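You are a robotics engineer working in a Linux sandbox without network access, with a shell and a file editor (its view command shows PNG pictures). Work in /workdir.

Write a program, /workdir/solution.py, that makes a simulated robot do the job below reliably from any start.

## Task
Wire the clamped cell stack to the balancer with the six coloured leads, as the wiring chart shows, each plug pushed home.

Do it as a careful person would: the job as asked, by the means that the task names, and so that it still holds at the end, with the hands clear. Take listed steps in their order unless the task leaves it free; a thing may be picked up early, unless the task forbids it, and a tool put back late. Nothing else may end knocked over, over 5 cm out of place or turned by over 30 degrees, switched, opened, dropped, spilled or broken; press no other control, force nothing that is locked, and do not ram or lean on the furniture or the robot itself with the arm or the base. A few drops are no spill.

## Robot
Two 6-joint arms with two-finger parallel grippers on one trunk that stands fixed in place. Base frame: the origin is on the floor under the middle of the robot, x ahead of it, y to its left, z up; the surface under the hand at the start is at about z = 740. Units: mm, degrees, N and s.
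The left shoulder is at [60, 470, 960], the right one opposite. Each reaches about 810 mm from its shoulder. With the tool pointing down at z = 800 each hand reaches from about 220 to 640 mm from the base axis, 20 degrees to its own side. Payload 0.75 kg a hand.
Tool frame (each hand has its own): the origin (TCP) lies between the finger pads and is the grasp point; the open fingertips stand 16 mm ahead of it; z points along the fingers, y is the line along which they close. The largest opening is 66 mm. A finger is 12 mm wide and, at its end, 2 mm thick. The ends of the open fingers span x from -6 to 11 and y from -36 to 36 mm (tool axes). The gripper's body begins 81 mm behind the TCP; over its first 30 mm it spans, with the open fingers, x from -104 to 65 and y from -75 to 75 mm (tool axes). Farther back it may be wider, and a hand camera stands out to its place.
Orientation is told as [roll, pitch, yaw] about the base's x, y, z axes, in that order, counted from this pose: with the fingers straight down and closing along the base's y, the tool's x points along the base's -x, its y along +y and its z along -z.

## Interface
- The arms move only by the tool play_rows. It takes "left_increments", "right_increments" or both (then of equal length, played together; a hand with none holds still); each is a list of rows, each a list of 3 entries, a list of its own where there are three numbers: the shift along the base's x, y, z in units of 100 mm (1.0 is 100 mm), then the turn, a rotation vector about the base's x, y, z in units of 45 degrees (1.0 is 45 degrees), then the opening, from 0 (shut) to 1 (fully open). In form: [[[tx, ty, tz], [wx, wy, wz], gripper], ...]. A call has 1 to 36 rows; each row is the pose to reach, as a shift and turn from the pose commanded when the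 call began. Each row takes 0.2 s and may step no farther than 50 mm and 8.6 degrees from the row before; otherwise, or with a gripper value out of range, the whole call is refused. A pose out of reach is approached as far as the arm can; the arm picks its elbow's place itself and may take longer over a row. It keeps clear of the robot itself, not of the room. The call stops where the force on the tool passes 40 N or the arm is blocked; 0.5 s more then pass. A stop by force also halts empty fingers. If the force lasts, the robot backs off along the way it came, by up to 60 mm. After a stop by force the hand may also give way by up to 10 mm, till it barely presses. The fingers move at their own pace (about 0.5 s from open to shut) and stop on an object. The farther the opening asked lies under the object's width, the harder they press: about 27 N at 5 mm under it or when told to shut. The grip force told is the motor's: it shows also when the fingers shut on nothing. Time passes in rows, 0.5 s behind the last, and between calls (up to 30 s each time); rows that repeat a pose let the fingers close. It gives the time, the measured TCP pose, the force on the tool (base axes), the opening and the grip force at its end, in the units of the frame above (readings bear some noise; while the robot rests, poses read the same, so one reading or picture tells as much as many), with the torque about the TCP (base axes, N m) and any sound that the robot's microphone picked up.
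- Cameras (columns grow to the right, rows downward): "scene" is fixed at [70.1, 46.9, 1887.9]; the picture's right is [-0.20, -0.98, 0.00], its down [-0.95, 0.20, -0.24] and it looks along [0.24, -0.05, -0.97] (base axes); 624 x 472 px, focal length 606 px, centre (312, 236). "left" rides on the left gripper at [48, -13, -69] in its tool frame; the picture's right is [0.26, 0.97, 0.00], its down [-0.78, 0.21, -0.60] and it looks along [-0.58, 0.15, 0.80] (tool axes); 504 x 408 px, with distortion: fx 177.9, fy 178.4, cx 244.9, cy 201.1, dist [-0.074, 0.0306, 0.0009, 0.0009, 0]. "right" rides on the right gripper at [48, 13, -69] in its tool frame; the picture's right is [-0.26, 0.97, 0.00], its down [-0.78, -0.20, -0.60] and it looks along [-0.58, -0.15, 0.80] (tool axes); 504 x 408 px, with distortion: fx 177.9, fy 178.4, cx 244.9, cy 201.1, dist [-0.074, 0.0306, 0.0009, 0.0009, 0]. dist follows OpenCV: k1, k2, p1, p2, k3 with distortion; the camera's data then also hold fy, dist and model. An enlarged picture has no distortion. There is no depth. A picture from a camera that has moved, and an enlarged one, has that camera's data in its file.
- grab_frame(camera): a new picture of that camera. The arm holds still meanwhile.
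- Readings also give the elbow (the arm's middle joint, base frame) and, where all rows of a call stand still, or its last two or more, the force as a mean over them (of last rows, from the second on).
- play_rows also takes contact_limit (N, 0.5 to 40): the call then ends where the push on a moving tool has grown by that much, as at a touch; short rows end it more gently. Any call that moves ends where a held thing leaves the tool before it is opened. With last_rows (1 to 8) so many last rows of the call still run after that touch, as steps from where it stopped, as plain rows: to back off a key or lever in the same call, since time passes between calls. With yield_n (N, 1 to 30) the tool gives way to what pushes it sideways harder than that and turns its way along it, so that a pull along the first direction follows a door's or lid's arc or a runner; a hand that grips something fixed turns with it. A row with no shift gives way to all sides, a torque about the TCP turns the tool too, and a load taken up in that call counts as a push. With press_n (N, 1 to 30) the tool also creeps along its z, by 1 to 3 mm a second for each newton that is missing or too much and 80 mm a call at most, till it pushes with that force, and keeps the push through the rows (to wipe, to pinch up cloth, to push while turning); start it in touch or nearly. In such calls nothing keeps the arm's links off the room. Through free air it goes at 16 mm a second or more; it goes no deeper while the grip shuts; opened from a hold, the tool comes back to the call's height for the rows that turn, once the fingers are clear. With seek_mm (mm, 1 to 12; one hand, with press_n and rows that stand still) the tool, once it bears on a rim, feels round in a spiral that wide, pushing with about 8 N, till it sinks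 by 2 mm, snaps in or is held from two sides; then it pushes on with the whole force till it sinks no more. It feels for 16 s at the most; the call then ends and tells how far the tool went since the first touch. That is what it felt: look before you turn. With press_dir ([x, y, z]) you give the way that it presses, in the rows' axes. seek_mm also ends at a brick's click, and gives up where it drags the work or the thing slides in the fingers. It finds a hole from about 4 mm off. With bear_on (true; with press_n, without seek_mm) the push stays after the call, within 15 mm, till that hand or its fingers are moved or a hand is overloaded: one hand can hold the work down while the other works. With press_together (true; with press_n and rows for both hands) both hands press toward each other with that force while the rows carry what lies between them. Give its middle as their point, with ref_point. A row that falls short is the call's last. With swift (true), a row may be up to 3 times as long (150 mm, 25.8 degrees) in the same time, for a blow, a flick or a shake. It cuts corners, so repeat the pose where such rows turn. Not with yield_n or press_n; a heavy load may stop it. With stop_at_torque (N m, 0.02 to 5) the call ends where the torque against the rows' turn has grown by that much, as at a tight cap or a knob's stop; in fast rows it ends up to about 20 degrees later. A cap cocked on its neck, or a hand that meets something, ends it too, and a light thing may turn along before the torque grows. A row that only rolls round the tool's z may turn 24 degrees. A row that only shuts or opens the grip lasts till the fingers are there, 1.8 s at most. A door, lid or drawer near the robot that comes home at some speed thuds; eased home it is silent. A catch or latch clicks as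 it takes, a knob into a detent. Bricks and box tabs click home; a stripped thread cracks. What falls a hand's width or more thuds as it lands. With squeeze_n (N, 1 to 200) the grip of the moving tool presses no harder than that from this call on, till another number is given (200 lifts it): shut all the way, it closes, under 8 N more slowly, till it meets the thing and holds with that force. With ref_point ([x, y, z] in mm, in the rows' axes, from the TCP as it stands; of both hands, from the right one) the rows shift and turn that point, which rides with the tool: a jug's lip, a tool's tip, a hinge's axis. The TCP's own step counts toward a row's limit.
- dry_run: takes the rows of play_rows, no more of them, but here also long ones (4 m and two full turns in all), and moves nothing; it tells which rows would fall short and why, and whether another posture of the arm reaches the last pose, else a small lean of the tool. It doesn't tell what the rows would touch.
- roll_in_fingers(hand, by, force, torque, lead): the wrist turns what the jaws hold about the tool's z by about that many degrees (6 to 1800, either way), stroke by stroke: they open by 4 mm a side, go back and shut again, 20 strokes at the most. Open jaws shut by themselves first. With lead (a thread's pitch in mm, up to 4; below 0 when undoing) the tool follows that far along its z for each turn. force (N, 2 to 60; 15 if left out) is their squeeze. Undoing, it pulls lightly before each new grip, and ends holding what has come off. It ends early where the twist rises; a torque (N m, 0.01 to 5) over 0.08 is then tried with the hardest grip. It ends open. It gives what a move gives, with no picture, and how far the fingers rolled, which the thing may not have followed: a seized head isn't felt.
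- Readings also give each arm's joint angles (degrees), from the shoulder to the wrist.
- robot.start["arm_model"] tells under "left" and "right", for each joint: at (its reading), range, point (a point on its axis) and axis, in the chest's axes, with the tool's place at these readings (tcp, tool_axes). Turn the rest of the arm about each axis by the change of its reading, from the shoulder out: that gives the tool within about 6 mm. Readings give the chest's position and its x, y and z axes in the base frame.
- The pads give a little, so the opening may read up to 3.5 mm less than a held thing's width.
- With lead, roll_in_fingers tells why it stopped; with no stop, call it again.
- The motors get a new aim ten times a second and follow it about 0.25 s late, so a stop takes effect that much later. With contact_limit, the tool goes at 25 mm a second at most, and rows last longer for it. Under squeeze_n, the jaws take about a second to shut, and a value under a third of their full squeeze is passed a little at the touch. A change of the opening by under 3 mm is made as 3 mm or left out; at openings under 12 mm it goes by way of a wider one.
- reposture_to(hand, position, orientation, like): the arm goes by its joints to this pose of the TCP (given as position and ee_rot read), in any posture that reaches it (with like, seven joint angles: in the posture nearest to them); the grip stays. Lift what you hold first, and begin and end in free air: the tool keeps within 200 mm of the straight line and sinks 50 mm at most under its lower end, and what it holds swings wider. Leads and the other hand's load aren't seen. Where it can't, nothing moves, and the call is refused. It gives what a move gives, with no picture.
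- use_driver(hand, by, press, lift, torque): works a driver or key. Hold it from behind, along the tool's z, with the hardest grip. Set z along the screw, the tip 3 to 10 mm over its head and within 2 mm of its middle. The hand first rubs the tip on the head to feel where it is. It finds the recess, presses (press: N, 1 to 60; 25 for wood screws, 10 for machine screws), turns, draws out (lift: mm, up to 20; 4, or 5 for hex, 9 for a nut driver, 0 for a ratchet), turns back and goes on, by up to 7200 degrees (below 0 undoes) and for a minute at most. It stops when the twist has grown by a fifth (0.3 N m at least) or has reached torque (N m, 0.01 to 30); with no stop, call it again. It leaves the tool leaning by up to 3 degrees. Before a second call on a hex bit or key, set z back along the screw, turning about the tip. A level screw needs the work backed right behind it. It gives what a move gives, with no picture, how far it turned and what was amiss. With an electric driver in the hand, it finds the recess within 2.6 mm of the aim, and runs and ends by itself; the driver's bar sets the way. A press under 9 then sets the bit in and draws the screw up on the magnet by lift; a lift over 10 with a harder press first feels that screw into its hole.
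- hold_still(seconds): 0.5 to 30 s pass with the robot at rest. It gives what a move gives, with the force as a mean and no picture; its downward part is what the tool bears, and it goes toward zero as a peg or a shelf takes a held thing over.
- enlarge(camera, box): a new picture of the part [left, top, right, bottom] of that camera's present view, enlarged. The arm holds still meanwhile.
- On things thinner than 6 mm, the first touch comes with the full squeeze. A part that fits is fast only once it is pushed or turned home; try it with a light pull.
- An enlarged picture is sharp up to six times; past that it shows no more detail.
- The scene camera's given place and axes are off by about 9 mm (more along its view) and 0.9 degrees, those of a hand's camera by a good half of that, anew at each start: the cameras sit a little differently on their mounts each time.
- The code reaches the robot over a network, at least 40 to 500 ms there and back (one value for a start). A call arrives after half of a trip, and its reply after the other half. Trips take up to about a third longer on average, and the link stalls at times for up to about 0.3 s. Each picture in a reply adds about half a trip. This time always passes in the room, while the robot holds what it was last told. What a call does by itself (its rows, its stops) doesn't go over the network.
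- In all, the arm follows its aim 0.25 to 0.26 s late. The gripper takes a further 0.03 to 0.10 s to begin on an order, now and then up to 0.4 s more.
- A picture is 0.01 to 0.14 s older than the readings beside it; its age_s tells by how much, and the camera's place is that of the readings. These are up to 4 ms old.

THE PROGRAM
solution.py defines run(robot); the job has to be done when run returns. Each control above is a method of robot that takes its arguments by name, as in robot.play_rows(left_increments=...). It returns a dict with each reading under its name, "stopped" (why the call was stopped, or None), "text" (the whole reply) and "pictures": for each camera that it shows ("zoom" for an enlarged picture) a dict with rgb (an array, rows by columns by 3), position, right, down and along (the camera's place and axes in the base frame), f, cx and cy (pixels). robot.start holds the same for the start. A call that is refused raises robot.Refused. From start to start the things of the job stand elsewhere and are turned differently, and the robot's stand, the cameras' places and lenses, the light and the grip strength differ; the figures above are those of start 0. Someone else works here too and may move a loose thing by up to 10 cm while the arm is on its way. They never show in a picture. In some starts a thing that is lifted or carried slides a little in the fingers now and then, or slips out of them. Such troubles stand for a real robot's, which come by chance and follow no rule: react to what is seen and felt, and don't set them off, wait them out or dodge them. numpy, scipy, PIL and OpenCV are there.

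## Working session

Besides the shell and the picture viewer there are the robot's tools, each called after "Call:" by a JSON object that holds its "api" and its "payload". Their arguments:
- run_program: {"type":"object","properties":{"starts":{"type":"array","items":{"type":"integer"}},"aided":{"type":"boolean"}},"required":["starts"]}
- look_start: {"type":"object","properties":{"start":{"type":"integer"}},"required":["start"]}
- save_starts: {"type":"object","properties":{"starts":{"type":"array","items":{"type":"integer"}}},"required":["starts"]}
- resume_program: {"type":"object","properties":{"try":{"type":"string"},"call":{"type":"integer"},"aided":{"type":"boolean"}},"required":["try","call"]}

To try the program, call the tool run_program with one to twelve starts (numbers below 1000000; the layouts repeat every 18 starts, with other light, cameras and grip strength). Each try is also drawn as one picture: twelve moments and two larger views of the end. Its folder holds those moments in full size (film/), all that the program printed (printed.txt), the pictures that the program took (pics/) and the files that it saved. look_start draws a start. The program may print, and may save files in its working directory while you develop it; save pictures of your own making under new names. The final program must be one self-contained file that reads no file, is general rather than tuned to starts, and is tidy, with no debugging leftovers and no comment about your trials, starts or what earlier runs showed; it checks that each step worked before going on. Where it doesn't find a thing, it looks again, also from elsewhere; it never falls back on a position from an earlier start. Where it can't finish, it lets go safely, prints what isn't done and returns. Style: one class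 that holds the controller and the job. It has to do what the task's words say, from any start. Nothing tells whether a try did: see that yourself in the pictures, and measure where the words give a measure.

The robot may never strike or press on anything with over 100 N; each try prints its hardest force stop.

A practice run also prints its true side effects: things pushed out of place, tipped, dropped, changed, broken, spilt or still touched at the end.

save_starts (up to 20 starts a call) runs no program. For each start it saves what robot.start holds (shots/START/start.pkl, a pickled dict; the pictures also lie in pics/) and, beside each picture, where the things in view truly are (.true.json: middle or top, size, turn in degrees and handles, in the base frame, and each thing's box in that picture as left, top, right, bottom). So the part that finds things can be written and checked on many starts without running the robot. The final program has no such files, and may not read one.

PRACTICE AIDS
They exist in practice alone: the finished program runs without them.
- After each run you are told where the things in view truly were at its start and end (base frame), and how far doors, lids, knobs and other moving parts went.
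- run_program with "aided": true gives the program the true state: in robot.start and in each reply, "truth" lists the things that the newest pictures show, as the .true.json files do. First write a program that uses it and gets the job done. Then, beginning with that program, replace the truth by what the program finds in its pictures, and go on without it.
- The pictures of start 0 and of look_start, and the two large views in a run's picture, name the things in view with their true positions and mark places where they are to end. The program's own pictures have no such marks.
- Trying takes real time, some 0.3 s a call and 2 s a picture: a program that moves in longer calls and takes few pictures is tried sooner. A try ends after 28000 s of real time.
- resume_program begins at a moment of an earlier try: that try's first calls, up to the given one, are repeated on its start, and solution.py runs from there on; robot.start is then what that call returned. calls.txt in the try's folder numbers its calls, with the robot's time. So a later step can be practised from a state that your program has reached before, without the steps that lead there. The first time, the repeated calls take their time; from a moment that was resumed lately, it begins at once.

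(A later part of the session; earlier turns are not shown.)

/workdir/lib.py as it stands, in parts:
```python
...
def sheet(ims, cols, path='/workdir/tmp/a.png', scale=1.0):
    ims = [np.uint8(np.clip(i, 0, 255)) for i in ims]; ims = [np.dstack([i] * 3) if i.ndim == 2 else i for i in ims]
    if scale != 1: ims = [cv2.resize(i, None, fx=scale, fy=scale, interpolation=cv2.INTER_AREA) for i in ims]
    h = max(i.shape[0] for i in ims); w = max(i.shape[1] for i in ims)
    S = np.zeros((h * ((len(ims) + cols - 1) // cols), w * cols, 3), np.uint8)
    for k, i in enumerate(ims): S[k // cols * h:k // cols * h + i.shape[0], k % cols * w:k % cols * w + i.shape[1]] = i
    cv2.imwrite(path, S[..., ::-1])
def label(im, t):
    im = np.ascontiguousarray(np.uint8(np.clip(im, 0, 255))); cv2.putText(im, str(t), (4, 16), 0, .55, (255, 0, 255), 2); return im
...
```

```bash
cd /workdir && cat src/g_insert.py src/h_job.py
```

```text
    # ---- inserting ----

    def insertion(self, hand, socket, held, avoid=()):
        """Cost and pose of the best way to stand a plug, held like that, in a socket."""
        foot, best, spheres = self.socket(socket), (np.inf, None), hand_spheres(hand, BODY_WIDTH + 8)
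        others = [self.socket(name) for name in self.plugged]
        for azimuth in range(0, 360, 15):
            home = frame(-Z, heading(azimuth), foot + PLUG_FACE * Z)
            tool = home @ inverse(held)
            cost = self.reach_cost(hand, (tool, shift(HOVER * Z) @ tool), BODY_WIDTH + 8)
            if cost < best[0]:
                eye, centres = apply(tool, self.mount[hand][:3, 3]) + 28 * Z, apply(tool, spheres[:, :3])
                for other in others:
                    cost += 12 * (segment_distance(other + np.outer((10, 25, 40), Z), eye, foot).min() < 17)
                    cost += 0.25 * max(15 - (segment_distance(centres, other, other + 90 * Z) - spheres[:, 3]).min(), 0)
                cost += abs(backward(hand, tool)[3]) / 15 + sum(20 * (tried[:3, 0] @ home[:3, 0] > 0.9) for tried in avoid)
                if cost < best[0]:
                    best = cost, home
        return best

    def well_held(self, hand, slack=0):
        """Whether the plug sits in the fingers so that they can push it home."""
        load = self.held[hand]
        grip = inverse(load.pose)
        corner = apply(grip, (-2, 0, 17.5))
        return (grip[2, 0] > 0 and grip[2, 2] > 0.6 - 0.08 * slack and corner[0] < slack - 2.7
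                and abs(corner[2] + 3) < 8 + 2 * slack
                and self.insertion(hand, socket_of(load.colour, hand), load.pose)[1] is not None)

    def find_mouth(self, view, socket):
        """Where a view shows a socket's mouth, or None."""
        key, point = SOCKETS[socket]
        panel = self.panel[key]
        for reach in (4, 1.5):
            middle = fit_disc(view, panel, point, reach)
            if middle is None:
                return None
            panel = panel @ shift(middle - point)
        return locate_disc(view, apply(panel, point))

    def sight_socket(self, hand, socket, guess):
        """Looks at the held plug and the socket together; gives the socket's mouth, or the guess where it is hidden."""
        view = self.look(hand, (guess + 2 * apply(self.tool(hand) @ self.held[hand].pose, 10 * Z)) / 3, 2.7)
        self.check_hold(hand, view)
        mouth = self.find_mouth(view, socket)
        return guess if mouth is None else mouth

    def tip(self, hand):
        return apply(self.tool(hand) @ self.held[hand].pose, PLUG_TIP * Z)

    def lower(self, hand, mouth, heights, tolerance):
        return self.approach(hand, apply(self.held[hand].pose, PLUG_TIP * Z), mouth, -Z, heights, tolerance)

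    def thread(self, hand, socket, home):
        """Sets the held plug's pin into the socket's mouth; gives that mouth, or None if the pin did not go in.

        A push makes the soft arm slide away from its shoulder, so the pin lands a little short and circles there.
        """
        load = self.held[hand]
        if not (self.go(hand, shift(HOVER * Z) @ home @ inverse(load.pose), 4, 30) and self.holds(hand)):
            return None
        mouth = self.sight_socket(hand, socket, self.socket(socket))
        short = heading(bearing(shoulder(hand) - mouth))
        self.settle(hand, frame(-Z, home[:3, 0], mouth + (PLUG_TIP + 32) * Z) @ inverse(load.pose), 1)
        self.lower(hand, mouth + short, (22, 15, 10, 7), 1.5)
        mouth = self.sight_socket(hand, socket, mouth)
        if not (self.holds(hand) and self.well_held(hand, 1.5)):
            return None
        self.lower(hand, mouth + 1.3 * short, (4, 2.5), 0.6)
        self.step(hand, -4 * Z, speed=2.5)
        middle = 1.5 * short
        for attempt in range(5):
            circle = [(middle + 3 * heading(angle), np.zeros(3)) for angle in range(0, 721, 45)]
            self.play({hand: circle + [(middle, np.zeros(3))]}, press_n=5, press_dir=[0, 0, -1])
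            if not self.holds(hand):
                break
            if mouth[2] - self.tip(hand)[2] > 5:
                return mouth
            if attempt % 2:
                mouth = self.sight_socket(hand, socket, mouth)
            middle = np.clip(1.5 * (mouth - self.tip(hand)), -5, 5) * [1, 1, 0]
        return None

    def press(self, hand, force, rows):
        """Pushes straight down (or pulls up, with a force below 0), giving way sideways."""
        self.play({hand: [STILL] * rows}, press_n=abs(force), press_dir=[0, 0, -float(np.sign(force))], yield_n=1)

    def rock(self, hand, force, mouth, upright):
        """Like press, while the plug rocks about the socket's mouth and the upright tool pose, so that it cannot bind."""
        pose = self.tool(hand)
        back = 1.3 * np.clip(turn_between(pose, upright), -5, 5) * [1, 1, 0]
        turns = [min(k / 3, 1) * (back + 2.5 * heading(45 * k)) for k in range(1, 17)] + [back] * 2
        self.play({hand: [(np.zeros(3), turn) for turn in turns]}, press_n=abs(force), yield_n=1,
                  press_dir=[0, 0, -float(np.sign(force))], ref_point=[float(v) for v in mouth - pose[:3, 3]])

    def press_home(self, hand, mouth, forces=(15, 18, 21, 24, 27)):
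        """Pushes the threaded plug down, harder and harder; tells whether it snapped in."""
        self.press(hand, 12, 5)
        upright = self.tool(hand)
        for force in forces:
            if self.holds(hand) and not self.snapped:
                self.rock(hand, force, mouth, upright)
        self.press(hand, 1, 8)
        return self.snapped

    def draw_out(self, hand, socket):
        """Pulls the held plug up till it is clear of the socket; tells whether it is."""
        mouth, upright = self.socket(socket), self.tool(hand)
        for force in (10, 14, 18, 22):
            if self.holds(hand) and self.tip(hand)[2] < mouth[2] + 5:
                self.rock(hand, -force, mouth, upright)
        return self.holds(hand) and self.tip(hand)[2] > mouth[2] + 5

    def release(self, hand):
        """Lets go of a plug that stands in its socket and takes the hand out of the way."""
        self.let_go(hand, 22, 25)
        self.back_out(hand)
        self.park(hand)

    def connect(self, hand):
        """Brings the held plug home in its socket and lets it go; tells whether that was done."""
        socket, tried = socket_of(self.held[hand].colour, hand), []
        for _ in range(4):
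            if not (self.holds(hand) and self.well_held(hand, 1)):
                break
            load = self.held[hand]
            tried.append(self.insertion(hand, socket, load.pose, tried[1:])[1])
            self.snapped = False
            mouth = self.thread(hand, socket, tried[-1])
            if mouth is not None and self.press_home(hand, mouth):
                self.plugged[socket] = SimpleNamespace(colour=load.colour, pose=tried[-1], grip=inverse(load.pose))
                self.release(hand)
                return True
            self.draw_out(hand, socket)
        return False

    # ---- checking and mending ----

    def seat_gap(self, view, socket):
        """How far a view shows a plug above its seat: infinite for an empty socket, None where it cannot tell."""
        plug, mouth = self.plugged[socket], self.find_mouth(view, socket)
        if mouth is None:
            return None
        fits = [fit_plug(view, plug.colour, rigid(plug.pose[:3, :3], mouth + (PLUG_FACE + gap) * Z), (1, 1, 6, 0.2, 0.2, 3))
                for gap in (0, 5, 10)]
        fit = max(fits, key=lambda fit: fit.body * fit.match)
        return fit.pose[2, 3] - PLUG_FACE - mouth[2] if fit.body > 0.5 and fit.match > 0.5 else None

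    def inspect(self, hand):
        """Looks at this hand's panel from several sides; gives the gaps that were seen under its plugs."""
        gaps = {socket_of(colour, hand): [] for colour in WIRING if socket_of(colour, hand) in self.plugged}
        target = self.panel['stack' if hand == 'left' else 'balancer'][:3, 3] + PLUG_FACE * Z
        self.park(OTHER[hand])
        for azimuth in (115, 150, 200, 70, 240):
            view = self.look_from_above(hand, target, 310, 4.5, heading(azimuth * SIDE[hand]))
            for socket, seen in gaps.items():
                gap = view and self.seat_gap(view, socket)
                if gap is not None:
                    seen.append(gap)
        return {socket: np.median(seen) for socket, seen in gaps.items() if seen}

    def regrip(self, hand, socket, gap=0):
        """Takes hold again of a plug that stands in its socket; tells whether the hand has it."""
        plug = self.plugged[socket]
        pose = shift(gap * Z) @ plug.pose
        if not self.holds(OTHER[hand]):
            self.park(OTHER[hand])
        self.opening[hand] = 24
        if not (self.go(hand, pose @ plug.grip @ shift(-HOVER * Z)) and self.grasp(hand, plug.colour, pose, plug.grip)):
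            self.back_out(hand)
        return self.holds(hand)

    def unplug(self, hand, socket):
        """Takes a plug out of its socket again, so that its lead can be hung up anew; tells whether it came out."""
        if self.regrip(hand, socket):
            if self.draw_out(hand, socket):
                del self.plugged[socket]
                self.step(hand, HOVER * Z)
            else:
                self.release(hand)
        return socket not in self.plugged

    def mend(self, hand):
        """Inspects this hand's panel and pushes home what has come loose; tells whether all was well."""
        loose = {socket: gap for socket, gap in self.inspect(hand).items() if gap > 1}
        for socket, gap in loose.items():
            if gap == np.inf:
                del self.plugged[socket]
            elif self.regrip(hand, socket, gap):
                self.snapped = False
                self.press_home(hand, self.socket(socket), (15, 19))
                self.release(hand)
        self.park(hand)
        return not loose

    # ---- the job ----

    def refind(self, colour, last):
        """Looks for the loose plugs of a lead: where one was last, then all over the table."""
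        side = 1 if last[1] > self.panel['stack'][1, 3] else -1
        return self.search([colour], [(last, np.zeros(3))] + self.survey_places(side) + self.survey_places(-side))

    def fetch(self, colour):
        """Takes the lead up by one of its plugs; tells whether a hand has it."""
        ways, last = self.ways(colour), self.panel['stack'][:3, 3]
        for _ in range(8):
            if not self.lying[colour]:
                self.refind(colour, last)
            plan = self.plan(self.lying[colour], ways)
            if plan is None:
                return False
            last = plan.plug.pose[:3, 3]
            plan = self.aim(plan, ways)
            if plan and self.pick(plan) and self.hoist(plan.hand, apply(plan.plug.pose, -100 * Z)):
                return True
        return False

    def stand_by(self):
        """Brings both held plugs high up on their own sides, so that the cable hangs clear of the panels."""
        goals = {hand: self.level_posture(hand, self.panel['stack'][:3, 3] + (-60, 175 * SIDE[hand] - 105, 210))[1]
                 for hand in SIDE}
        self.follow({hand: self.path_through(hand, [q]) for hand, q in goals.items() if q is not None}, 20)
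        return self.holds('left') and self.holds('right')

    def change_over(self, hand):
        """The other hand takes over holding the lead up, while this one lowers its plug and lets it hang."""
        other = OTHER[hand]
        if self.holds(hand) and self.holds(other) and self.stand_by():
            end, postures = self.meeting_point(other)
            low = self.level_posture(hand, end + 20 * Z + 40 * unit((shoulder(hand) - end) * [1, 1, 0]))[1]
            paths = {other: self.hoist_path(other, postures), hand: self.path_through(hand, [] if low is None else [low])}
            if self.follow(paths, 20) or self.holds(other):
                self.let_go(hand, 45)

    def ready(self, hand):
        return self.holds(hand) and self.check_hold(hand) and self.well_held(hand, 0.5)

    def wire(self, colour):
        """Takes the next step for a lead, again and again, till both its ends are in."""
        for _ in range(16):
            holders = [hand for hand in SIDE if self.holds(hand)]
            done = [hand for hand in SIDE if socket_of(colour, hand) in self.plugged]
            if len(done) == 2:
                break
            if done:
                hand, other = OTHER[done[0]], done[0]
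                if not (self.holds(hand) and self.connect(hand)):
                    if not self.unplug(other, socket_of(colour, other)):
                        break
                    if self.holds(hand):
                        self.change_over(hand)
            elif not holders:
                if not self.fetch(colour):
                    break
            elif len(holders) == 1:
                self.offer(holders[0])
                if not self.catch(OTHER[holders[0]]) and self.holds(holders[0]):
                    self.lay_down(holders[0])
            elif self.stand_by():
                unfit = [hand for hand in SIDE if not self.ready(hand)]
                if unfit:
                    self.change_over(unfit[0])
                elif not self.connect('left'):
                    self.change_over('left')
        self.empty_hands()

    def empty_hands(self):
        """Lays down what the hands still hold and takes them out of the way."""
        if self.holds('left') and self.holds('right'):
            self.change_over('right')
        for hand in SIDE:
            if self.holds(hand):
                self.lay_down(hand)
        for hand in SIDE:
            self.park(hand)

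    def work(self):
        """Wires all leads and checks their seats, in as many rounds as it takes; tells whether all is well."""
        self.calibrate()
        self.search(WIRING, self.survey_places(1)[:2] + self.survey_places(-1)[:3])
        for _ in range(4):
            for colour in WIRING:
                self.wire(colour)
            if all([self.mend(hand) for hand in SIDE]) and len(self.plugged) == len(SOCKETS):
                return True
        return False

    def run(self):
        try:
            if self.work():
                print('All six leads are wired as the chart shows and were seen to sit home.')
                return
        except (RuntimeError, self.robot.Refused) as error:
            print('Stopped:', error)
            self.empty_hands()
        print('Not done:', ', '.join(name for name in SOCKETS if name not in self.plugged) or 'a plug may not be home')
```

```bash
cd /workdir && cat src/dev.py src/x3.py src/x8.py mk2.sh lg.sh tmp/ed.py; ls
```

```text
# ======== development hooks (not part of the final program) ========
import pickle, time, os, traceback
np.set_printoptions(precision=2, suppress=True, linewidth=220)
OUT = open('out.txt', 'w'); LOG = []; CALLS = [0]
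def P(*a): print(*a, file=OUT, flush=True)
STATE = ('opening', 'offsets', 'mount', 'panel', 'table', 'lying', 'plugged', 'held')
class Spy:
    def __init__(s, robot): s._r = robot; s.start = robot.start; s.Refused = robot.Refused; s.truth = robot.start.get('truth'); s.n = 0
    def __getattr__(s, k):
        f = getattr(s._r, k)
        def g(**kw):
            r = f(**kw); s.n += 1; s.truth = r.get('truth') or s.truth; s.last = r
            with open('calls.pkl', 'ab') as fh: pickle.dump((s.n, k, kw, {a: b for a, b in r.items() if a not in ('pictures',)}), fh)
            if r.get('stopped'): P('   [%d] STOP' % s.n, r['stopped'][:110])
            for l in r.get('text', '').split('\n'):
                if 'heard' in l: P('   [%d]' % s.n, l)
            if (r.get('stopped') or 'pop' in r.get('text', '')) and getattr(Spy, 'w', None) and Spy.shots < 14 and len(Spy.w.panel) == 2:
                Spy.shots += 1; overview(Spy.w, 'stop')
            return r
        return g
Spy.shots = 0
_look = Wirer.look
def look(self, hand, target, zoom):
    import sys
    v = _look(self, hand, target, zoom)
    d = {k: x for k, x in vars(v).items() if k not in ('tint', 'light', 'smooth')}; d['image'] = v.image.astype(np.uint8); d['free'] = np.packbits(v.free); d['n'] = self.robot.n
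    d['tag'] = sys._getframe(1).f_code.co_name + '<' + sys._getframe(2).f_code.co_name; d['truth'] = self.robot.truth; d['target'] = np.array(target)
    d['state'] = pickle.dumps({k: v for k, v in vars(self).items() if k not in ('robot', 'reading', 'lens')}); d['tools'] = {h: self.tool(h) for h in SIDE}
    d['open'] = self.reading[hand + '_opening']
    with open('views.pkl', 'ab') as f: pickle.dump(d, f)
    v.n = self.robot.n
    return v
Wirer.look = look
def mark(w, name):
    P('MARK', name, 'call', w.robot.n, 't', w.reading['time_s'])
    pickle.dump({k: v for k, v in vars(w).items() if k not in ('robot', 'reading')}, open('state_%d.pkl' % w.robot.n, 'wb'))
def resume(robot, path):
    spy = Spy(robot); w = Wirer.__new__(Wirer); w.robot = spy
    vars(w).update(pickle.load(open('/workdir/runs/' + path, 'rb')))
    spy.n = int(path.split('state_')[1][:-4])
    w.reading = spy.hold_still(seconds=0.5)
    return w
def resume_view(robot, run, n):
    import glob
    spy = Spy(robot); w = Wirer.__new__(Wirer); w.robot = spy
    vars(w).update(pickle.load(open(sorted(glob.glob('/workdir/runs/%s/state_*.pkl' % run))[0], 'rb')))
    with open('/workdir/runs/%s/views.pkl' % run, 'rb') as f:
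        while True:
            d = pickle.load(f)
            if d['n'] > n: break
    vars(w).update(pickle.loads(d['state'])); spy.n = n
    w.reading = spy.hold_still(seconds=0.5)
    return w
def say(w, h, tag=''):
    T = w.tool(h); r = w.reading
    P('  [%d]' % w.robot.n, tag, 't', r['time_s'], T[:3, 3], 'F', r[h + '_force'], 'op', r[h + '_opening'], r[h + '_gripper_force'], 'q', w.joints(h).round(0))
def trace(name, fmt=None):
    f = getattr(Wirer, name)
    def g(self, *a, **k):
        n0 = self.robot.n; t0 = time.process_time(); r = f(self, *a, **k)
        try: txt = fmt(self, a, r) if fmt else ''
        except Exception as e: txt = 'fmt ' + repr(e)
        P('[%d-%d] %s%s -> %s %s' % (n0, self.robot.n, name, [x for x in a if isinstance(x, str)], r if isinstance(r, (bool, str, np.bool_, type(None))) else '*', txt))
        return r
    setattr(Wirer, name, g)
def lean_of(G): return np.degrees(np.arctan2(G[2, 2], -G[0, 2]))
def showplan(w, p): return p and 'c%.0f %s op%d lean%.0f st%.0f at %s az%.0f lit%d' % (p.cost, p.hand, p.opening, lean_of(p.grip), apply(p.grip, (-2, 0, 17.5))[2], (p.plug.pose[:3, 3] - w.panel['stack'][:3, 3]).round(0), bearing(p.plug.pose[:3, 2]), len(p.plug.litter))
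def showhold(w, h):
    L = w.held[h]
    if not L: return 'empty'
    G = inverse(L.pose); return 'lean%.1f corner%s yaw%.1f roll%.1f op%.1f' % (lean_of(G), apply(G, (-2, 0, 17.5)).round(1), np.degrees(L.pose[1, 2]), np.degrees(L.pose[1, 0]), w.reading[h + '_opening'])
trace('aim', lambda w, a, r: showplan(w, r))
trace('close_on', lambda w, a, r: 'op %.1f miss %s' % (w.reading[a[0] + '_opening'], (inverse(a[1]) @ w.tool(a[0]))[:3, 3].round(1)))
trace('approach', lambda w, a, r: 'err %s' % (apply(w.tool(a[0]), a[1]) - a[2]).round(1))
trace('check_hold', lambda w, a, r: showhold(w, a[0]))
trace('sight_socket', lambda w, a, r: '%s %s tip-m %s' % ('HIDDEN' if r is a[2] else '', (r - w.socket(a[1])).round(1), (w.tip(a[0]) - r).round(1)))
_thread = Wirer.thread
def thread(w, h, s, home):
    n0 = w.robot.n; r = _thread(w, h, s, home)
    if w.holds(h): P('[%d-%d] thread' % (n0, w.robot.n), s, r is not None, 'az%.0f q%s tip %s tilt %s' % (bearing(home[:3, 0]), w.joints(h).round(0), (w.tip(h) - w.socket(s)).round(1), np.degrees((w.tool(h) @ w.held[h].pose)[:2, 2]).round(1)), showhold(w, h)[:32])
    return r
Wirer.thread = thread
trace('press_home', lambda w, a, r: 'z %.1f' % (w.tip(a[0]) - a[1])[2])
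trace('rock', lambda w, a, r: '%s z %.1f' % (a[1], (w.tip(a[0]) - a[2])[2]))
trace('back_out', lambda w, a, r: 'z %.0f tool_z %s' % (w.tool(a[0])[2, 3] - w.table, w.tool(a[0])[:3, 2]))
trace('inspect', lambda w, a, r: str({k: round(float(v), 1) for k, v in r.items()}))
trace('regrip'); trace('mend')
trace('meeting_point', lambda w, a, r: str((r[0] - w.panel['stack'][:3, 3]).round(0)))
for n in ('hoist', 'catch', 'wire', 'fetch', 'connect', 'change_over', 'unplug', 'lay_down', 'draw_out', 'offer', 'refind'): trace(n)
_flp = find_hanging_plug
def find_hanging_plug(view, colour, guess, size):
    r = _flp(view, colour, guess, size)
    P('    [%d] hanging%d' % (view.n, size), None if r is None else '%s tilt %.0f' % ((r[:3, 3] - guess[:3, 3]).round(0), np.degrees(np.arccos(-r[2, 2]))))
    return r
def overview(w, tag):
    v = w.robot.enlarge(camera='scene', box=box_of(w))['pictures']['zoom']['rgb']
    cv2.imwrite('ov_%04d_%s.png' % (w.robot.n, tag), v[..., ::-1])
def box_of(w):
    p = w.scene
    c = apply(inverse(frame(p['along'], p['right'], p['position'])), w.panel['stack'][:3, 3] + (0, -100, -20))
    u = np.array([p['cx'], p['cy']]) + p['f'] * c[:2] / c[2]; h = np.array([150, 113.])
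    return [float(x) for x in np.r_[u - h, u + h]]

def report(w, tag):
    overview(w, tag); out = []
    plugs = [t for t in w.robot.truth or [] if 'plug' in t['name']]
    for c, ends in WIRING.items():
        for s in ends:
            d = [np.array(t['centre']) - w.socket(s) - 15 * Z for t in plugs if c in t['name']]
            d = min(d, key=np.linalg.norm) if d else None
            out.append('%s:%s' % (s, '?' if d is None else '%.0f' % d[2] if np.hypot(*d[:2]) < 12 else '-'))
    P('TRUE', tag, 'call', w.robot.n, 't', w.reading['time_s'], ' '.join(out)); return ' '.join(out)
def run(robot):
    try: main(robot)
    except Exception as e:
        P(traceback.format_exc()); print('CRASH', repr(e)[:150])
def main(robot):
    w = Spy.w = Wirer(Spy(robot)); w.scene = robot.start['pictures']['scene']
    w.calibrate()
    P('search', w.search(WIRING, w.survey_places(1)[:2] + w.survey_places(-1)[:3]), {c: len(p) for c, p in w.lying.items()})
    for c in WIRING:
        mark(w, c); w.wire(c); report(w, c)
        if c == 'green':
            for h in SIDE: w.inspect(h); w.park(h)
    mark(w, 'end')
    for h in SIDE: w.inspect(h); w.park(h)
    print(report(w, 'end'))
    rng = np.random.default_rng(int(abs(w.panel['stack'][0, 3] * 100)))
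    for h in SIDE:
        s = socket_of(str(rng.choice(list(WIRING))), h)
        if s in w.plugged and w.regrip(h, s):
            z0 = w.tip(h)[2]; up = w.tool(h)
            for k in range(14):
                if w.tip(h)[2] - z0 > 2.5: break
                w.step(h, 2 * Z, 1.5 * heading(180 * k + 90) * (1 + (k > 0)))
            P('SABOTAGE', s, w.tip(h)[2] - z0); w.press(h, 1, 4); w.release(h)
    report(w, 'sabotage')
    for h in SIDE: w.mend(h)
    print(report(w, 'mended'))
def near(w, tag, c):
    p = w.scene
    c = apply(inverse(frame(p['along'], p['right'], p['position'])), c)
    u = np.array([p['cx'], p['cy']]) + p['f'] * c[:2] / c[2]; h = np.array([104, 78.])
    v = w.robot.enlarge(camera='scene', box=[float(x) for x in np.r_[u - h, u + h]])['pictures']['zoom']['rgb']
    cv2.imwrite('ov_%03d_%s.png' % (w.robot.n, tag), v[..., ::-1])
    for h in SIDE: cv2.imwrite('%s_%03d_%s.png' % (h, w.robot.n, tag), w.robot.grab_frame(camera=h)['pictures'][h]['rgb'][..., ::-1])
def main(robot):
    w = resume_view(robot, '027_start0', 228); h = 'left'; c = w.panel['stack'][:3, 3] + (0, -30, 50)
    w.set_opening(h, 22); w.step(h, -25 * w.tool(h)[:3, 2]); say(w, h)
    w.play({h: [STILL] * 25}, press_n=4, press_dir=[0, 0, 1]); say(w, h)
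    T = w.tool(h); G = frame(-Z, T[:3, 0], T[:3, 3]); turn = turn_between(T, G); P(turn, backward(h, G))
    w.opening[h] = 40
    w.play({h: [(np.zeros(3), turn * k / 20) for k in range(1, 21)]}, press_n=2, press_dir=[0, 0, 1]); say(w, h); near(w, 'down', c)
    for k in range(3):
        w.play({h: [STILL] * 25}, press_n=4, press_dir=[0, 0, 1]); say(w, h); near(w, 'up', c)
#!/bin/bash
cd /workdir/src; cat [a-h]_*.py dev.py "$@" > ../solution.py; python3 -m py_compile ../solution.py
#!/bin/bash
# lg.sh RUN [lo hi]: condensed log
awk -v lo=${2:-0} -v hi=${3:-99999} '{ if (match($0, /\[[0-9]+/)) n = substr($0, RSTART + 1, RLENGTH - 1) + 0; if ($1 == "thread") n = last; last = n; if (n >= lo && n <= hi) print }' runs/$1/out.txt | grep -v "approach\|press\[\|meeting_point\|offer\[" | grep -v "check_hold.*True\|sight_socket.*\*" | cut -c1-${W:-150} | sed 's/stopped in row//; s/the force on the tool passed its limit/FORCE/; s/(the readings.*//'
def sub(path, old, new, count=1):
    path='/workdir/src/'+path; s=open(path).read(); assert old in s, (path, old); open(path,'w').write(s.replace(old,new,count))
def between(path, a, b, new):
    path='/workdir/src/'+path; s=open(path).read(); i=s.index(a); j=s.index(b,i) if b else len(s); open(path,'w').write(s[:i]+new+s[j:])
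__pycache__
cal0.py
devlib.py
e1.py
e10.py
e11.py
e2.py
e3.py
e4.py
e5.py
e6.py
e7.py
e8.py
e9.py
lg.sh
lib.py
m1.py
m10.py
m11.py
m12.py
m13.py
m14.py
m15.py
m16.py
m17.py
m18.py
m19.py
m2.py
m20.py
m21.py
m22.py
m23.py
m24.py
m25.py
m26.py
m3.py
m4.py
m5.py
m6.py
m7.py
m8.py
m9.py
mk.sh
mk2.sh
mode.py
pics
runs
sheet.py
shots
show.py
solution.py
src
src_bak1
src_bak2
src_old_handover
start0
tipl.py
tmp
vis0.py
```

```bash
cd /workdir && ls runs | tail -20; ls runs/033_start18 | head -50; cat m25.py; cat lib.py | head -60
```

```text
029_start4
029_start5
029_start6
029_start9
030_start0
031_start0
032_start10
032_start7
033_start10
033_start12
033_start14
033_start18
033_start19
033_start20
033_start24
033_start26
033_start29
033_start31
033_start33
033_start7
calls.pkl
calls.txt
film
film.png
out.txt
ov_0242_blue.png
ov_0325_red.png
ov_0415_green.png
ov_0528_white.png
ov_0609_stop.png
ov_0632_stop.png
ov_0717_stop.png
ov_0722_stop.png
ov_0871_stop.png
ov_0893_stop.png
ov_0952_stop.png
ov_0957_stop.png
ov_0959_black.png
ov_1045_yellow.png
ov_1068_end.png
ov_1078_stop.png
ov_1082_sabotage.png
ov_1105_mended.png
pics
printed.txt
solution.py
state_1045.pkl
state_242.pkl
state_325.pkl
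state_437.pkl
state_528.pkl
state_75.pkl
state_959.pkl
views.pkl
# m25.py RUN items...: ov pictures (oN) and views (N)
from lib import *
ims=[]; cache={}
for a in sys.argv[1:]:
    if 'start' in a: run=a; V=views(run); continue
    if a[0]=='o':
        f=[f for f in sorted(glob.glob('runs/%s/ov_*'%run)) if int(f.split('ov_')[1][:4])>=int(a[1:])][0]
        ims.append(label(cv2.resize(cv2.imread(f)[...,::-1],(504,408),interpolation=cv2.INTER_AREA),run[4:]+' '+f.split('/')[-1]))
    else:
        v=[v for v in V if v.n>=int(a)][0]; ims.append(label(v.rgb.copy(),'%s %d %s'%(run[4:],v.n,v.tag.split('<')[0])))
sheet(ims,min(len(ims),4 if len(ims)!=6 else 3),scale=.85)
import pickle, sys, glob
src = ''.join(open(f).read() for f in sorted(glob.glob('/workdir/src/[a-h]_*.py')))
exec(src)
np.set_printoptions(precision=2, suppress=True, linewidth=220)
def views(run):
    out = []
    with open('/workdir/runs/%s/views.pkl' % run, 'rb') as f:
        while True:
            try: d = pickle.load(f)
            except EOFError: break
            v = SimpleNamespace(**d); v.rgb = v.image; v.image = np.float32(v.image)
            v.free = np.unpackbits(v.free)[:v.image.shape[0] * v.image.shape[1]].reshape(v.image.shape[:2]) > 0
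            out.append(v)
    return out
def wirer(v):
    w = Wirer.__new__(Wirer); vars(w).update(pickle.loads(v.state)); return w
def sheet(ims, cols, path='/workdir/tmp/a.png', scale=1.0):
    ims = [np.uint8(np.clip(i, 0, 255)) for i in ims]; ims = [np.dstack([i] * 3) if i.ndim == 2 else i for i in ims]
    if scale != 1: ims = [cv2.resize(i, None, fx=scale, fy=scale, interpolation=cv2.INTER_AREA) for i in ims]
    h = max(i.shape[0] for i in ims); w = max(i.shape[1] for i in ims)
    S = np.zeros((h * ((len(ims) + cols - 1) // cols), w * cols, 3), np.uint8)
    for k, i in enumerate(ims): S[k // cols * h:k // cols * h + i.shape[0], k % cols * w:k % cols * w + i.shape[1]] = i
    cv2.imwrite(path, S[..., ::-1])
def label(im, t):
    im = np.ascontiguousarray(np.uint8(np.clip(im, 0, 255))); cv2.putText(im, str(t), (4, 16), 0, .55, (255, 0, 255), 2); return im
def outline(v):
    im = v.rgb.copy(); e = v.free ^ ndimage.binary_erosion(v.free, border_value=1); im[e] = (255, 0, 255); return im
def greys(V, w):
    G = {}
    for h in SIDE:
        R = []
        for v in V:
            if v.hand == h and 'calibrate' in v.tag and np.linalg.norm(v.target - w.panel['stack'][:3, 3]) < 40:
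                w.place_camera(v); gx, gy = np.mgrid[-40:40:4, -60:60:4]; px = project(v, apply(w.panel['stack'], np.stack([gx, gy, 0 * gx], -1)))
                R.append(np.median(sample(v.image, px)[visible(v, px)], 0))
        G[h] = np.median(R, 0)
    return G
def draw(im, v, pose, col=(255, 0, 255)):
    pts = plug_outline(v, pose)[0]
    for p in project(v, apply(pose, pts)): cv2.circle(im, tuple(np.int32(np.round(p * 8))), 6, col, -1, cv2.LINE_AA, 3)

def calls(run):
    out = {}
    with open('/workdir/runs/%s/calls.pkl' % run, 'rb') as f:
        while True:
            try: n, k, kw, r = pickle.load(f)
            except EOFError: break
            out[n] = (k, kw, r)
    return out
def prep(v):
    w = wirer(v); tint_maps(v, w.grey[v.hand]); return w
```

View /workdir/start0/pics/000_scene.png

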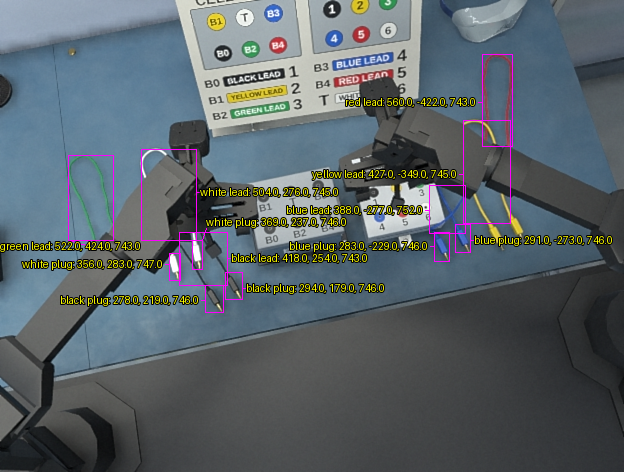

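```bash
cd /workdir && ls shots | head -30; ls pics | head; ls runs/00[0-3]* -d; cat > tmp/c.py <<'E'
from lib import *
ims=[]
for s in range(18):
    f='shots/%d/pics/000_scene.png'%s
    g=glob.glob('shots/%d/pics/*scene.png'%s)
    if g: ims.append(cv2.resize(cv2.imread(g[0])[:190,150:480,::-1],None,fx=1,fy=1))
print(len(ims)); sheet(ims,5)
E
PYTHONPATH=. python3 tmp/c.py
```

```text
0
1
10
11
12
13
14
15
16
17
2
3
4
5
6
7
8
9
runs/002_start16
runs/003_start16Traceback (most recent call last):
  File "/workdir/tmp/c.py", line 1, in <module>
    from lib import *
  File "/workdir/lib.py", line 3, in <module>
    exec(src)
    ~~~~^^^^^
  File "<string>", line 11, in <module>
ModuleNotFoundError: No module named 'cv2'
```

View /workdir/tmp/a.png

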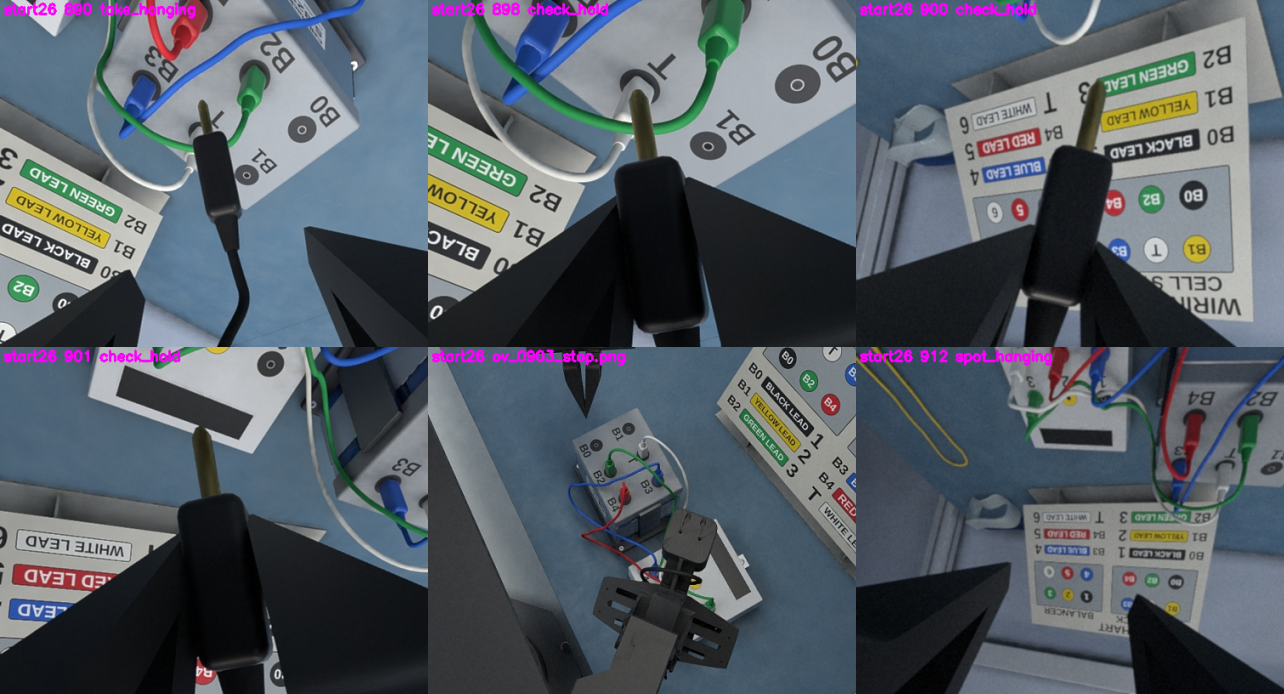

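```bash
cd /workdir && echo $PYTHONPATH; cp tmp/c.py m27.py; python3 m27.py
```

```text
18
```

View /workdir/tmp/a.png

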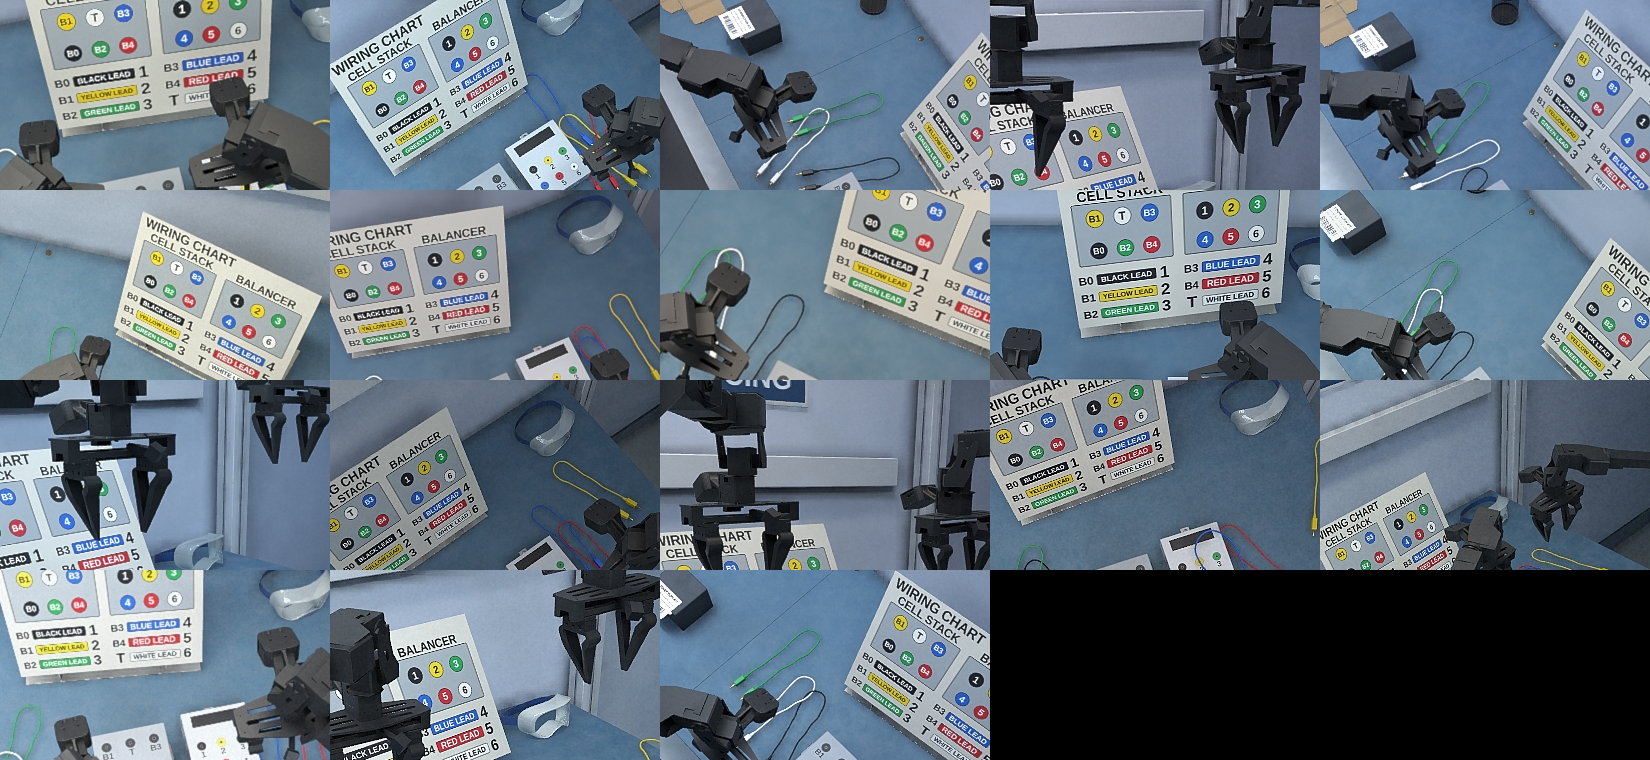

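```bash
cd /workdir && for s in 7 10 12 14 18 19 20 24 26 29 31 33; do echo "== $s"; grep -h "STOP" runs/033_start$s/out.txt | cut -c1-130; done; cat m26.py | head -40
```

```text
== 7
== 10
   [778] STOP stopped in row 1 (right hand): the force on the tool passed its limit at 40 N (the readings are from after the
== 12
== 14
   [661] STOP stopped in row 4 (left hand): the held thing left the tool; the commanded pose is now the measured one
   [958] STOP stopped in row 4 (left hand): the force on the tool passed its limit at 40 N (the readings are from after the 
== 18
   [608] STOP stopped in row 10 (right hand): the force on the tool passed its limit at 40 N (the readings are from after th
   [716] STOP stopped in row 22 (left hand): the force on the tool passed its limit at 40 N (the readings are from after the
   [721] STOP stopped in row 5 (right hand): the held thing left the tool; the commanded pose is now the measured one
   [870] STOP stopped in row 10 (right hand): the force on the tool passed its limit at 40 N (the readings are from after th
   [951] STOP stopped in row 3 (left hand): the held thing left the tool; the commanded pose is now the measured one
   [956] STOP stopped in row 18 (right hand): the held thing left the tool; the commanded pose is now the measured one
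   [1077] STOP stopped in row 2 (left hand): the force on the tool passed its limit at 40 N (the readings are from after the 
== 19
   [593] STOP stopped in row 12 (left hand): the arm was blocked; the commanded pose is now the measured one
== 20
   [743] STOP stopped in row 3 (right hand): the force on the tool passed its limit at 46 N (the readings are from after the
== 24
== 26
   [620] STOP stopped in row 18 (right hand): the force on the tool passed its limit at 40 N (the readings are from after th
   [685] STOP stopped in row 18 (right hand): the force on the tool passed its limit at 40 N (the readings are from after th
   [688] STOP stopped in row 15 (right hand): the force on the tool passed its limit at 43 N (the readings are from after th
   [741] STOP stopped in row 7 (left hand): the force on the tool changed by as much as was asked; the commanded pose now li
   [902] STOP stopped in row 18 (right hand): the force on the tool passed its limit at 141 N (the readings are from after t
   [1014] STOP stopped in row 12 (right hand): the held thing left the tool; the commanded pose is now the measured one
   [1019] STOP stopped in row 7 (right hand): the force on the tool changed by as much as was asked; the commanded pose now l
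== 29
   [884] STOP stopped in row 1 (right hand): the force on the tool passed its limit at 46 N (the readings are from after the
== 31
   [804] STOP stopped in row 5 (right hand): the force on the tool passed its limit at 40 N (the readings are from after the
== 33
# per-socket statistics from logs
import sys,glob,re,collections
rows=collections.defaultdict(list)
for f in sorted(glob.glob('runs/%s_*/out.txt'%sys.argv[1])):
    st=f.split('start')[1].split('/')[0]; L=open(f).read().split('MARK end')[0].split('\n')
    for i,l in enumerate(L):
        m=re.match(r'\[(\d+)-(\d+)\] thread (\S+) (\w+) az(\S+).*tip \[(.*?)\] tilt \[(.*?)\]',l)
        if m:
            lv=[];res='-'
            for k in L[i+1:]:
                if ' rock' in k: lv.append(k.split('None ')[1].split()[0])
                if 'press_home' in k: res='' if 'True' in k else '!FAIL'; break
                if 'draw_out' in k or ' thread' in k: break
            t=[float(x) for x in m[7].split()]; tl=(t[0]**2+t[1]**2)**.5
            rows[m[3]].append('%s:az%s%s%s%s'%(st,m[5],'/t%.0f'%tl if tl>3.5 else '','/'+lv[-1] if lv and lv[-1]!='15' and m[4]=='True' else '',res if m[4]=='True' else '!miss'))
for s,r in rows.items(): print(s,' '.join(r))
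```

```bash
cd /workdir && W=170 ./lg.sh 033_start18 575 730; python3 m25.py 033_start18 o242 o528 583 590 o609 601
```

```text
   [577] heard: snap
[576-577] rock['left'] -> None 15 z -15.4
[575-578] press_home['left'] -> True z -15.3
[580-582] back_out['left'] -> None z 261 tool_z [-0.01  0.01 -1.  ]
[583-602] thread 1 True az-30 q[  30.   56.   57.   39.   94. -130.] tip [  1.9   0.7 -11.6] tilt [1.  0.9] lean42.3 corner[-7.6  0.3 -0.8] 
[603-604] rock['right'] -> None 15 z -11.7
[604-605] rock['right'] -> None 18 z -13.3
[605-606] rock['right'] -> None 21 z -15.8
[606-607] rock['right'] -> None 24 z -20.6
   [608] STOP  10 (right hand): FORCE at 40 N 
[607-609] rock['right'] -> None 27 z -22.6
[602-610] press_home['right'] -> False z -22.6
[610-611] rock['right'] -> None -10 z 39.3
[610-611] draw_out['right', '1'] -> True 
[613-613] check_hold['right'] -> False lean42.3 corner[-7.6  0.3 -0.8] yaw-0.1 roll0.8 op11.9
[611-620] thread 1 False az-30 q[  30.   55.   58.   40.   95. -128.] tip [-16.6   9.6  17. ] tilt [-19.5  13.6] lean66.8 corner[1.5 0.8 8.8] yaw
[620-620] draw_out['right', '1'] -> True 
[583-620] connect['right'] -> False 
[623-630] close_on['left'] -> True op 11.9 miss [-0.7 -0.2  0.3]
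[620-630] regrip['left', 'B0'] -> True 
   [631] heard: pop
[630-632] rock['left'] -> None -10 z 58.1
[630-632] draw_out['left', 'B0'] -> True 
[620-633] unplug['left', 'B0'] -> True 
[633-637] change_over['right'] -> None 
    [646] hanging110 [ 29. -28.  15.] tilt 25
    [648] hanging50 [-5.  2.  1.] tilt 25
[648-657] close_on['right'] -> False op 44.7 miss [  3.8  -0.  -46.8]
    [658] hanging50 [ 1. -4.  4.] tilt 27
    [661] hanging50 [ 23. -16.   4.] tilt 28
    [663] hanging50 [12. -9.  8.] tilt 24
    [666] hanging50 [ 25. -35.  11.] tilt 29
    [669] hanging50 [ 23. -25.  19.] tilt 26
    [672] hanging50 [ 26. -32.  13.] tilt 34
    [679] hanging110 [ 25. -28.  15.] tilt 29
    [681] hanging50 [ 2. -2.  1.] tilt 26
[681-687] close_on['right'] -> True op 11.9 miss [ 1.2 -0.6  3.4]
[639-688] catch['right'] -> True 
[691-695] change_over['left'] -> None 
    [704] hanging110 [-0. 24.  4.] tilt 28
    [707] hanging50 [-3. -1.  1.] tilt 28
[707-714] close_on['left'] -> True op 11.9 miss [3.1 0.8 4.6]
[697-715] catch['left'] -> True 
   [716] STOP  22 (left hand): FORCE at 40 N 
   [721] STOP  5 (right hand): the held thing left the tool; the commanded pose is now the measured one
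[719-724] change_over['right'] -> None 
[726-754] catch['right'] -> False 
```

View /workdir/tmp/a.png

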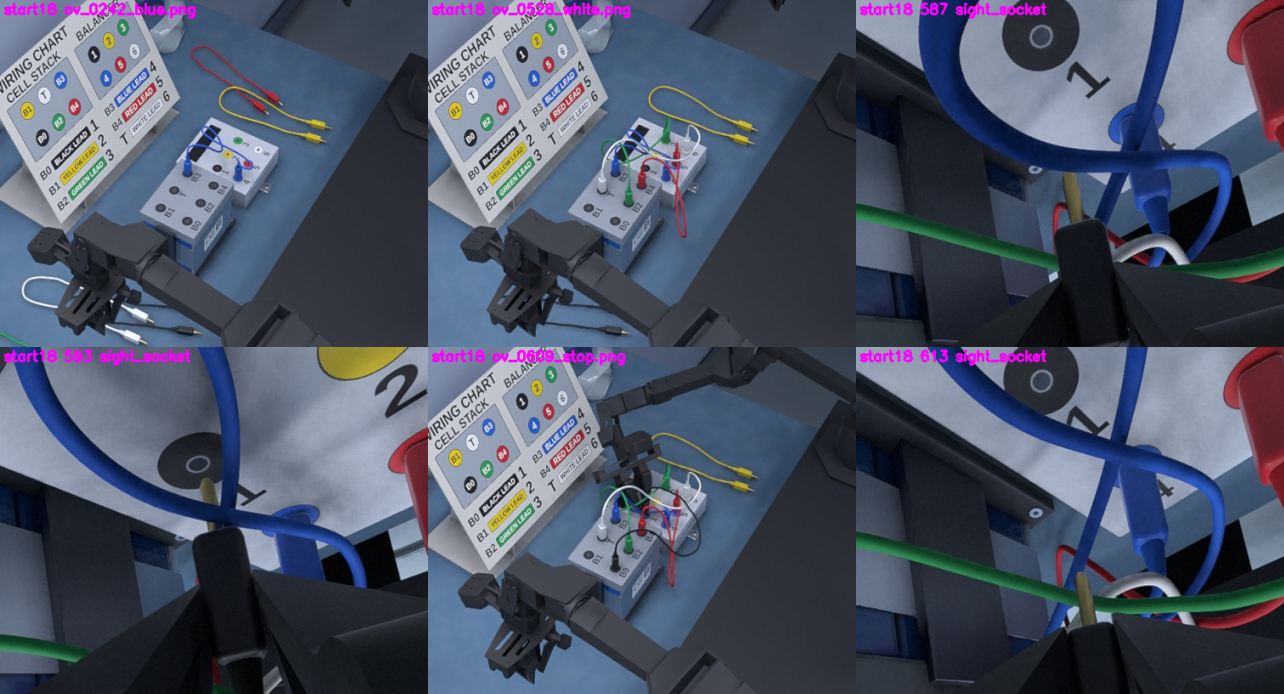

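```bash
cd /workdir && cat > m28.py <<'E'
# m28.py RUNPREFIX tag: crop of overview pictures
from lib import *
ims=[]
for d in sorted(glob.glob('runs/%s_*'%sys.argv[1]), key=lambda d:int(d.split('start')[1])):
    f=glob.glob(d+'/ov_*_%s.png'%sys.argv[2])
    if f:
        im=cv2.imread(f[0])[...,::-1]; h,w=im.shape[:2]
        ims.append(label(cv2.resize(im[h//5:h-h//5,w//4:w-w//4],None,fx=1.25,fy=1.25,interpolation=cv2.INTER_CUBIC),d.split('_')[1]))
sheet(ims,4)
E
python3 m28.py 033 blue; cp tmp/a.png tmp/b.png;  python3 m28.py 033 white
```

```text
(no output)
```

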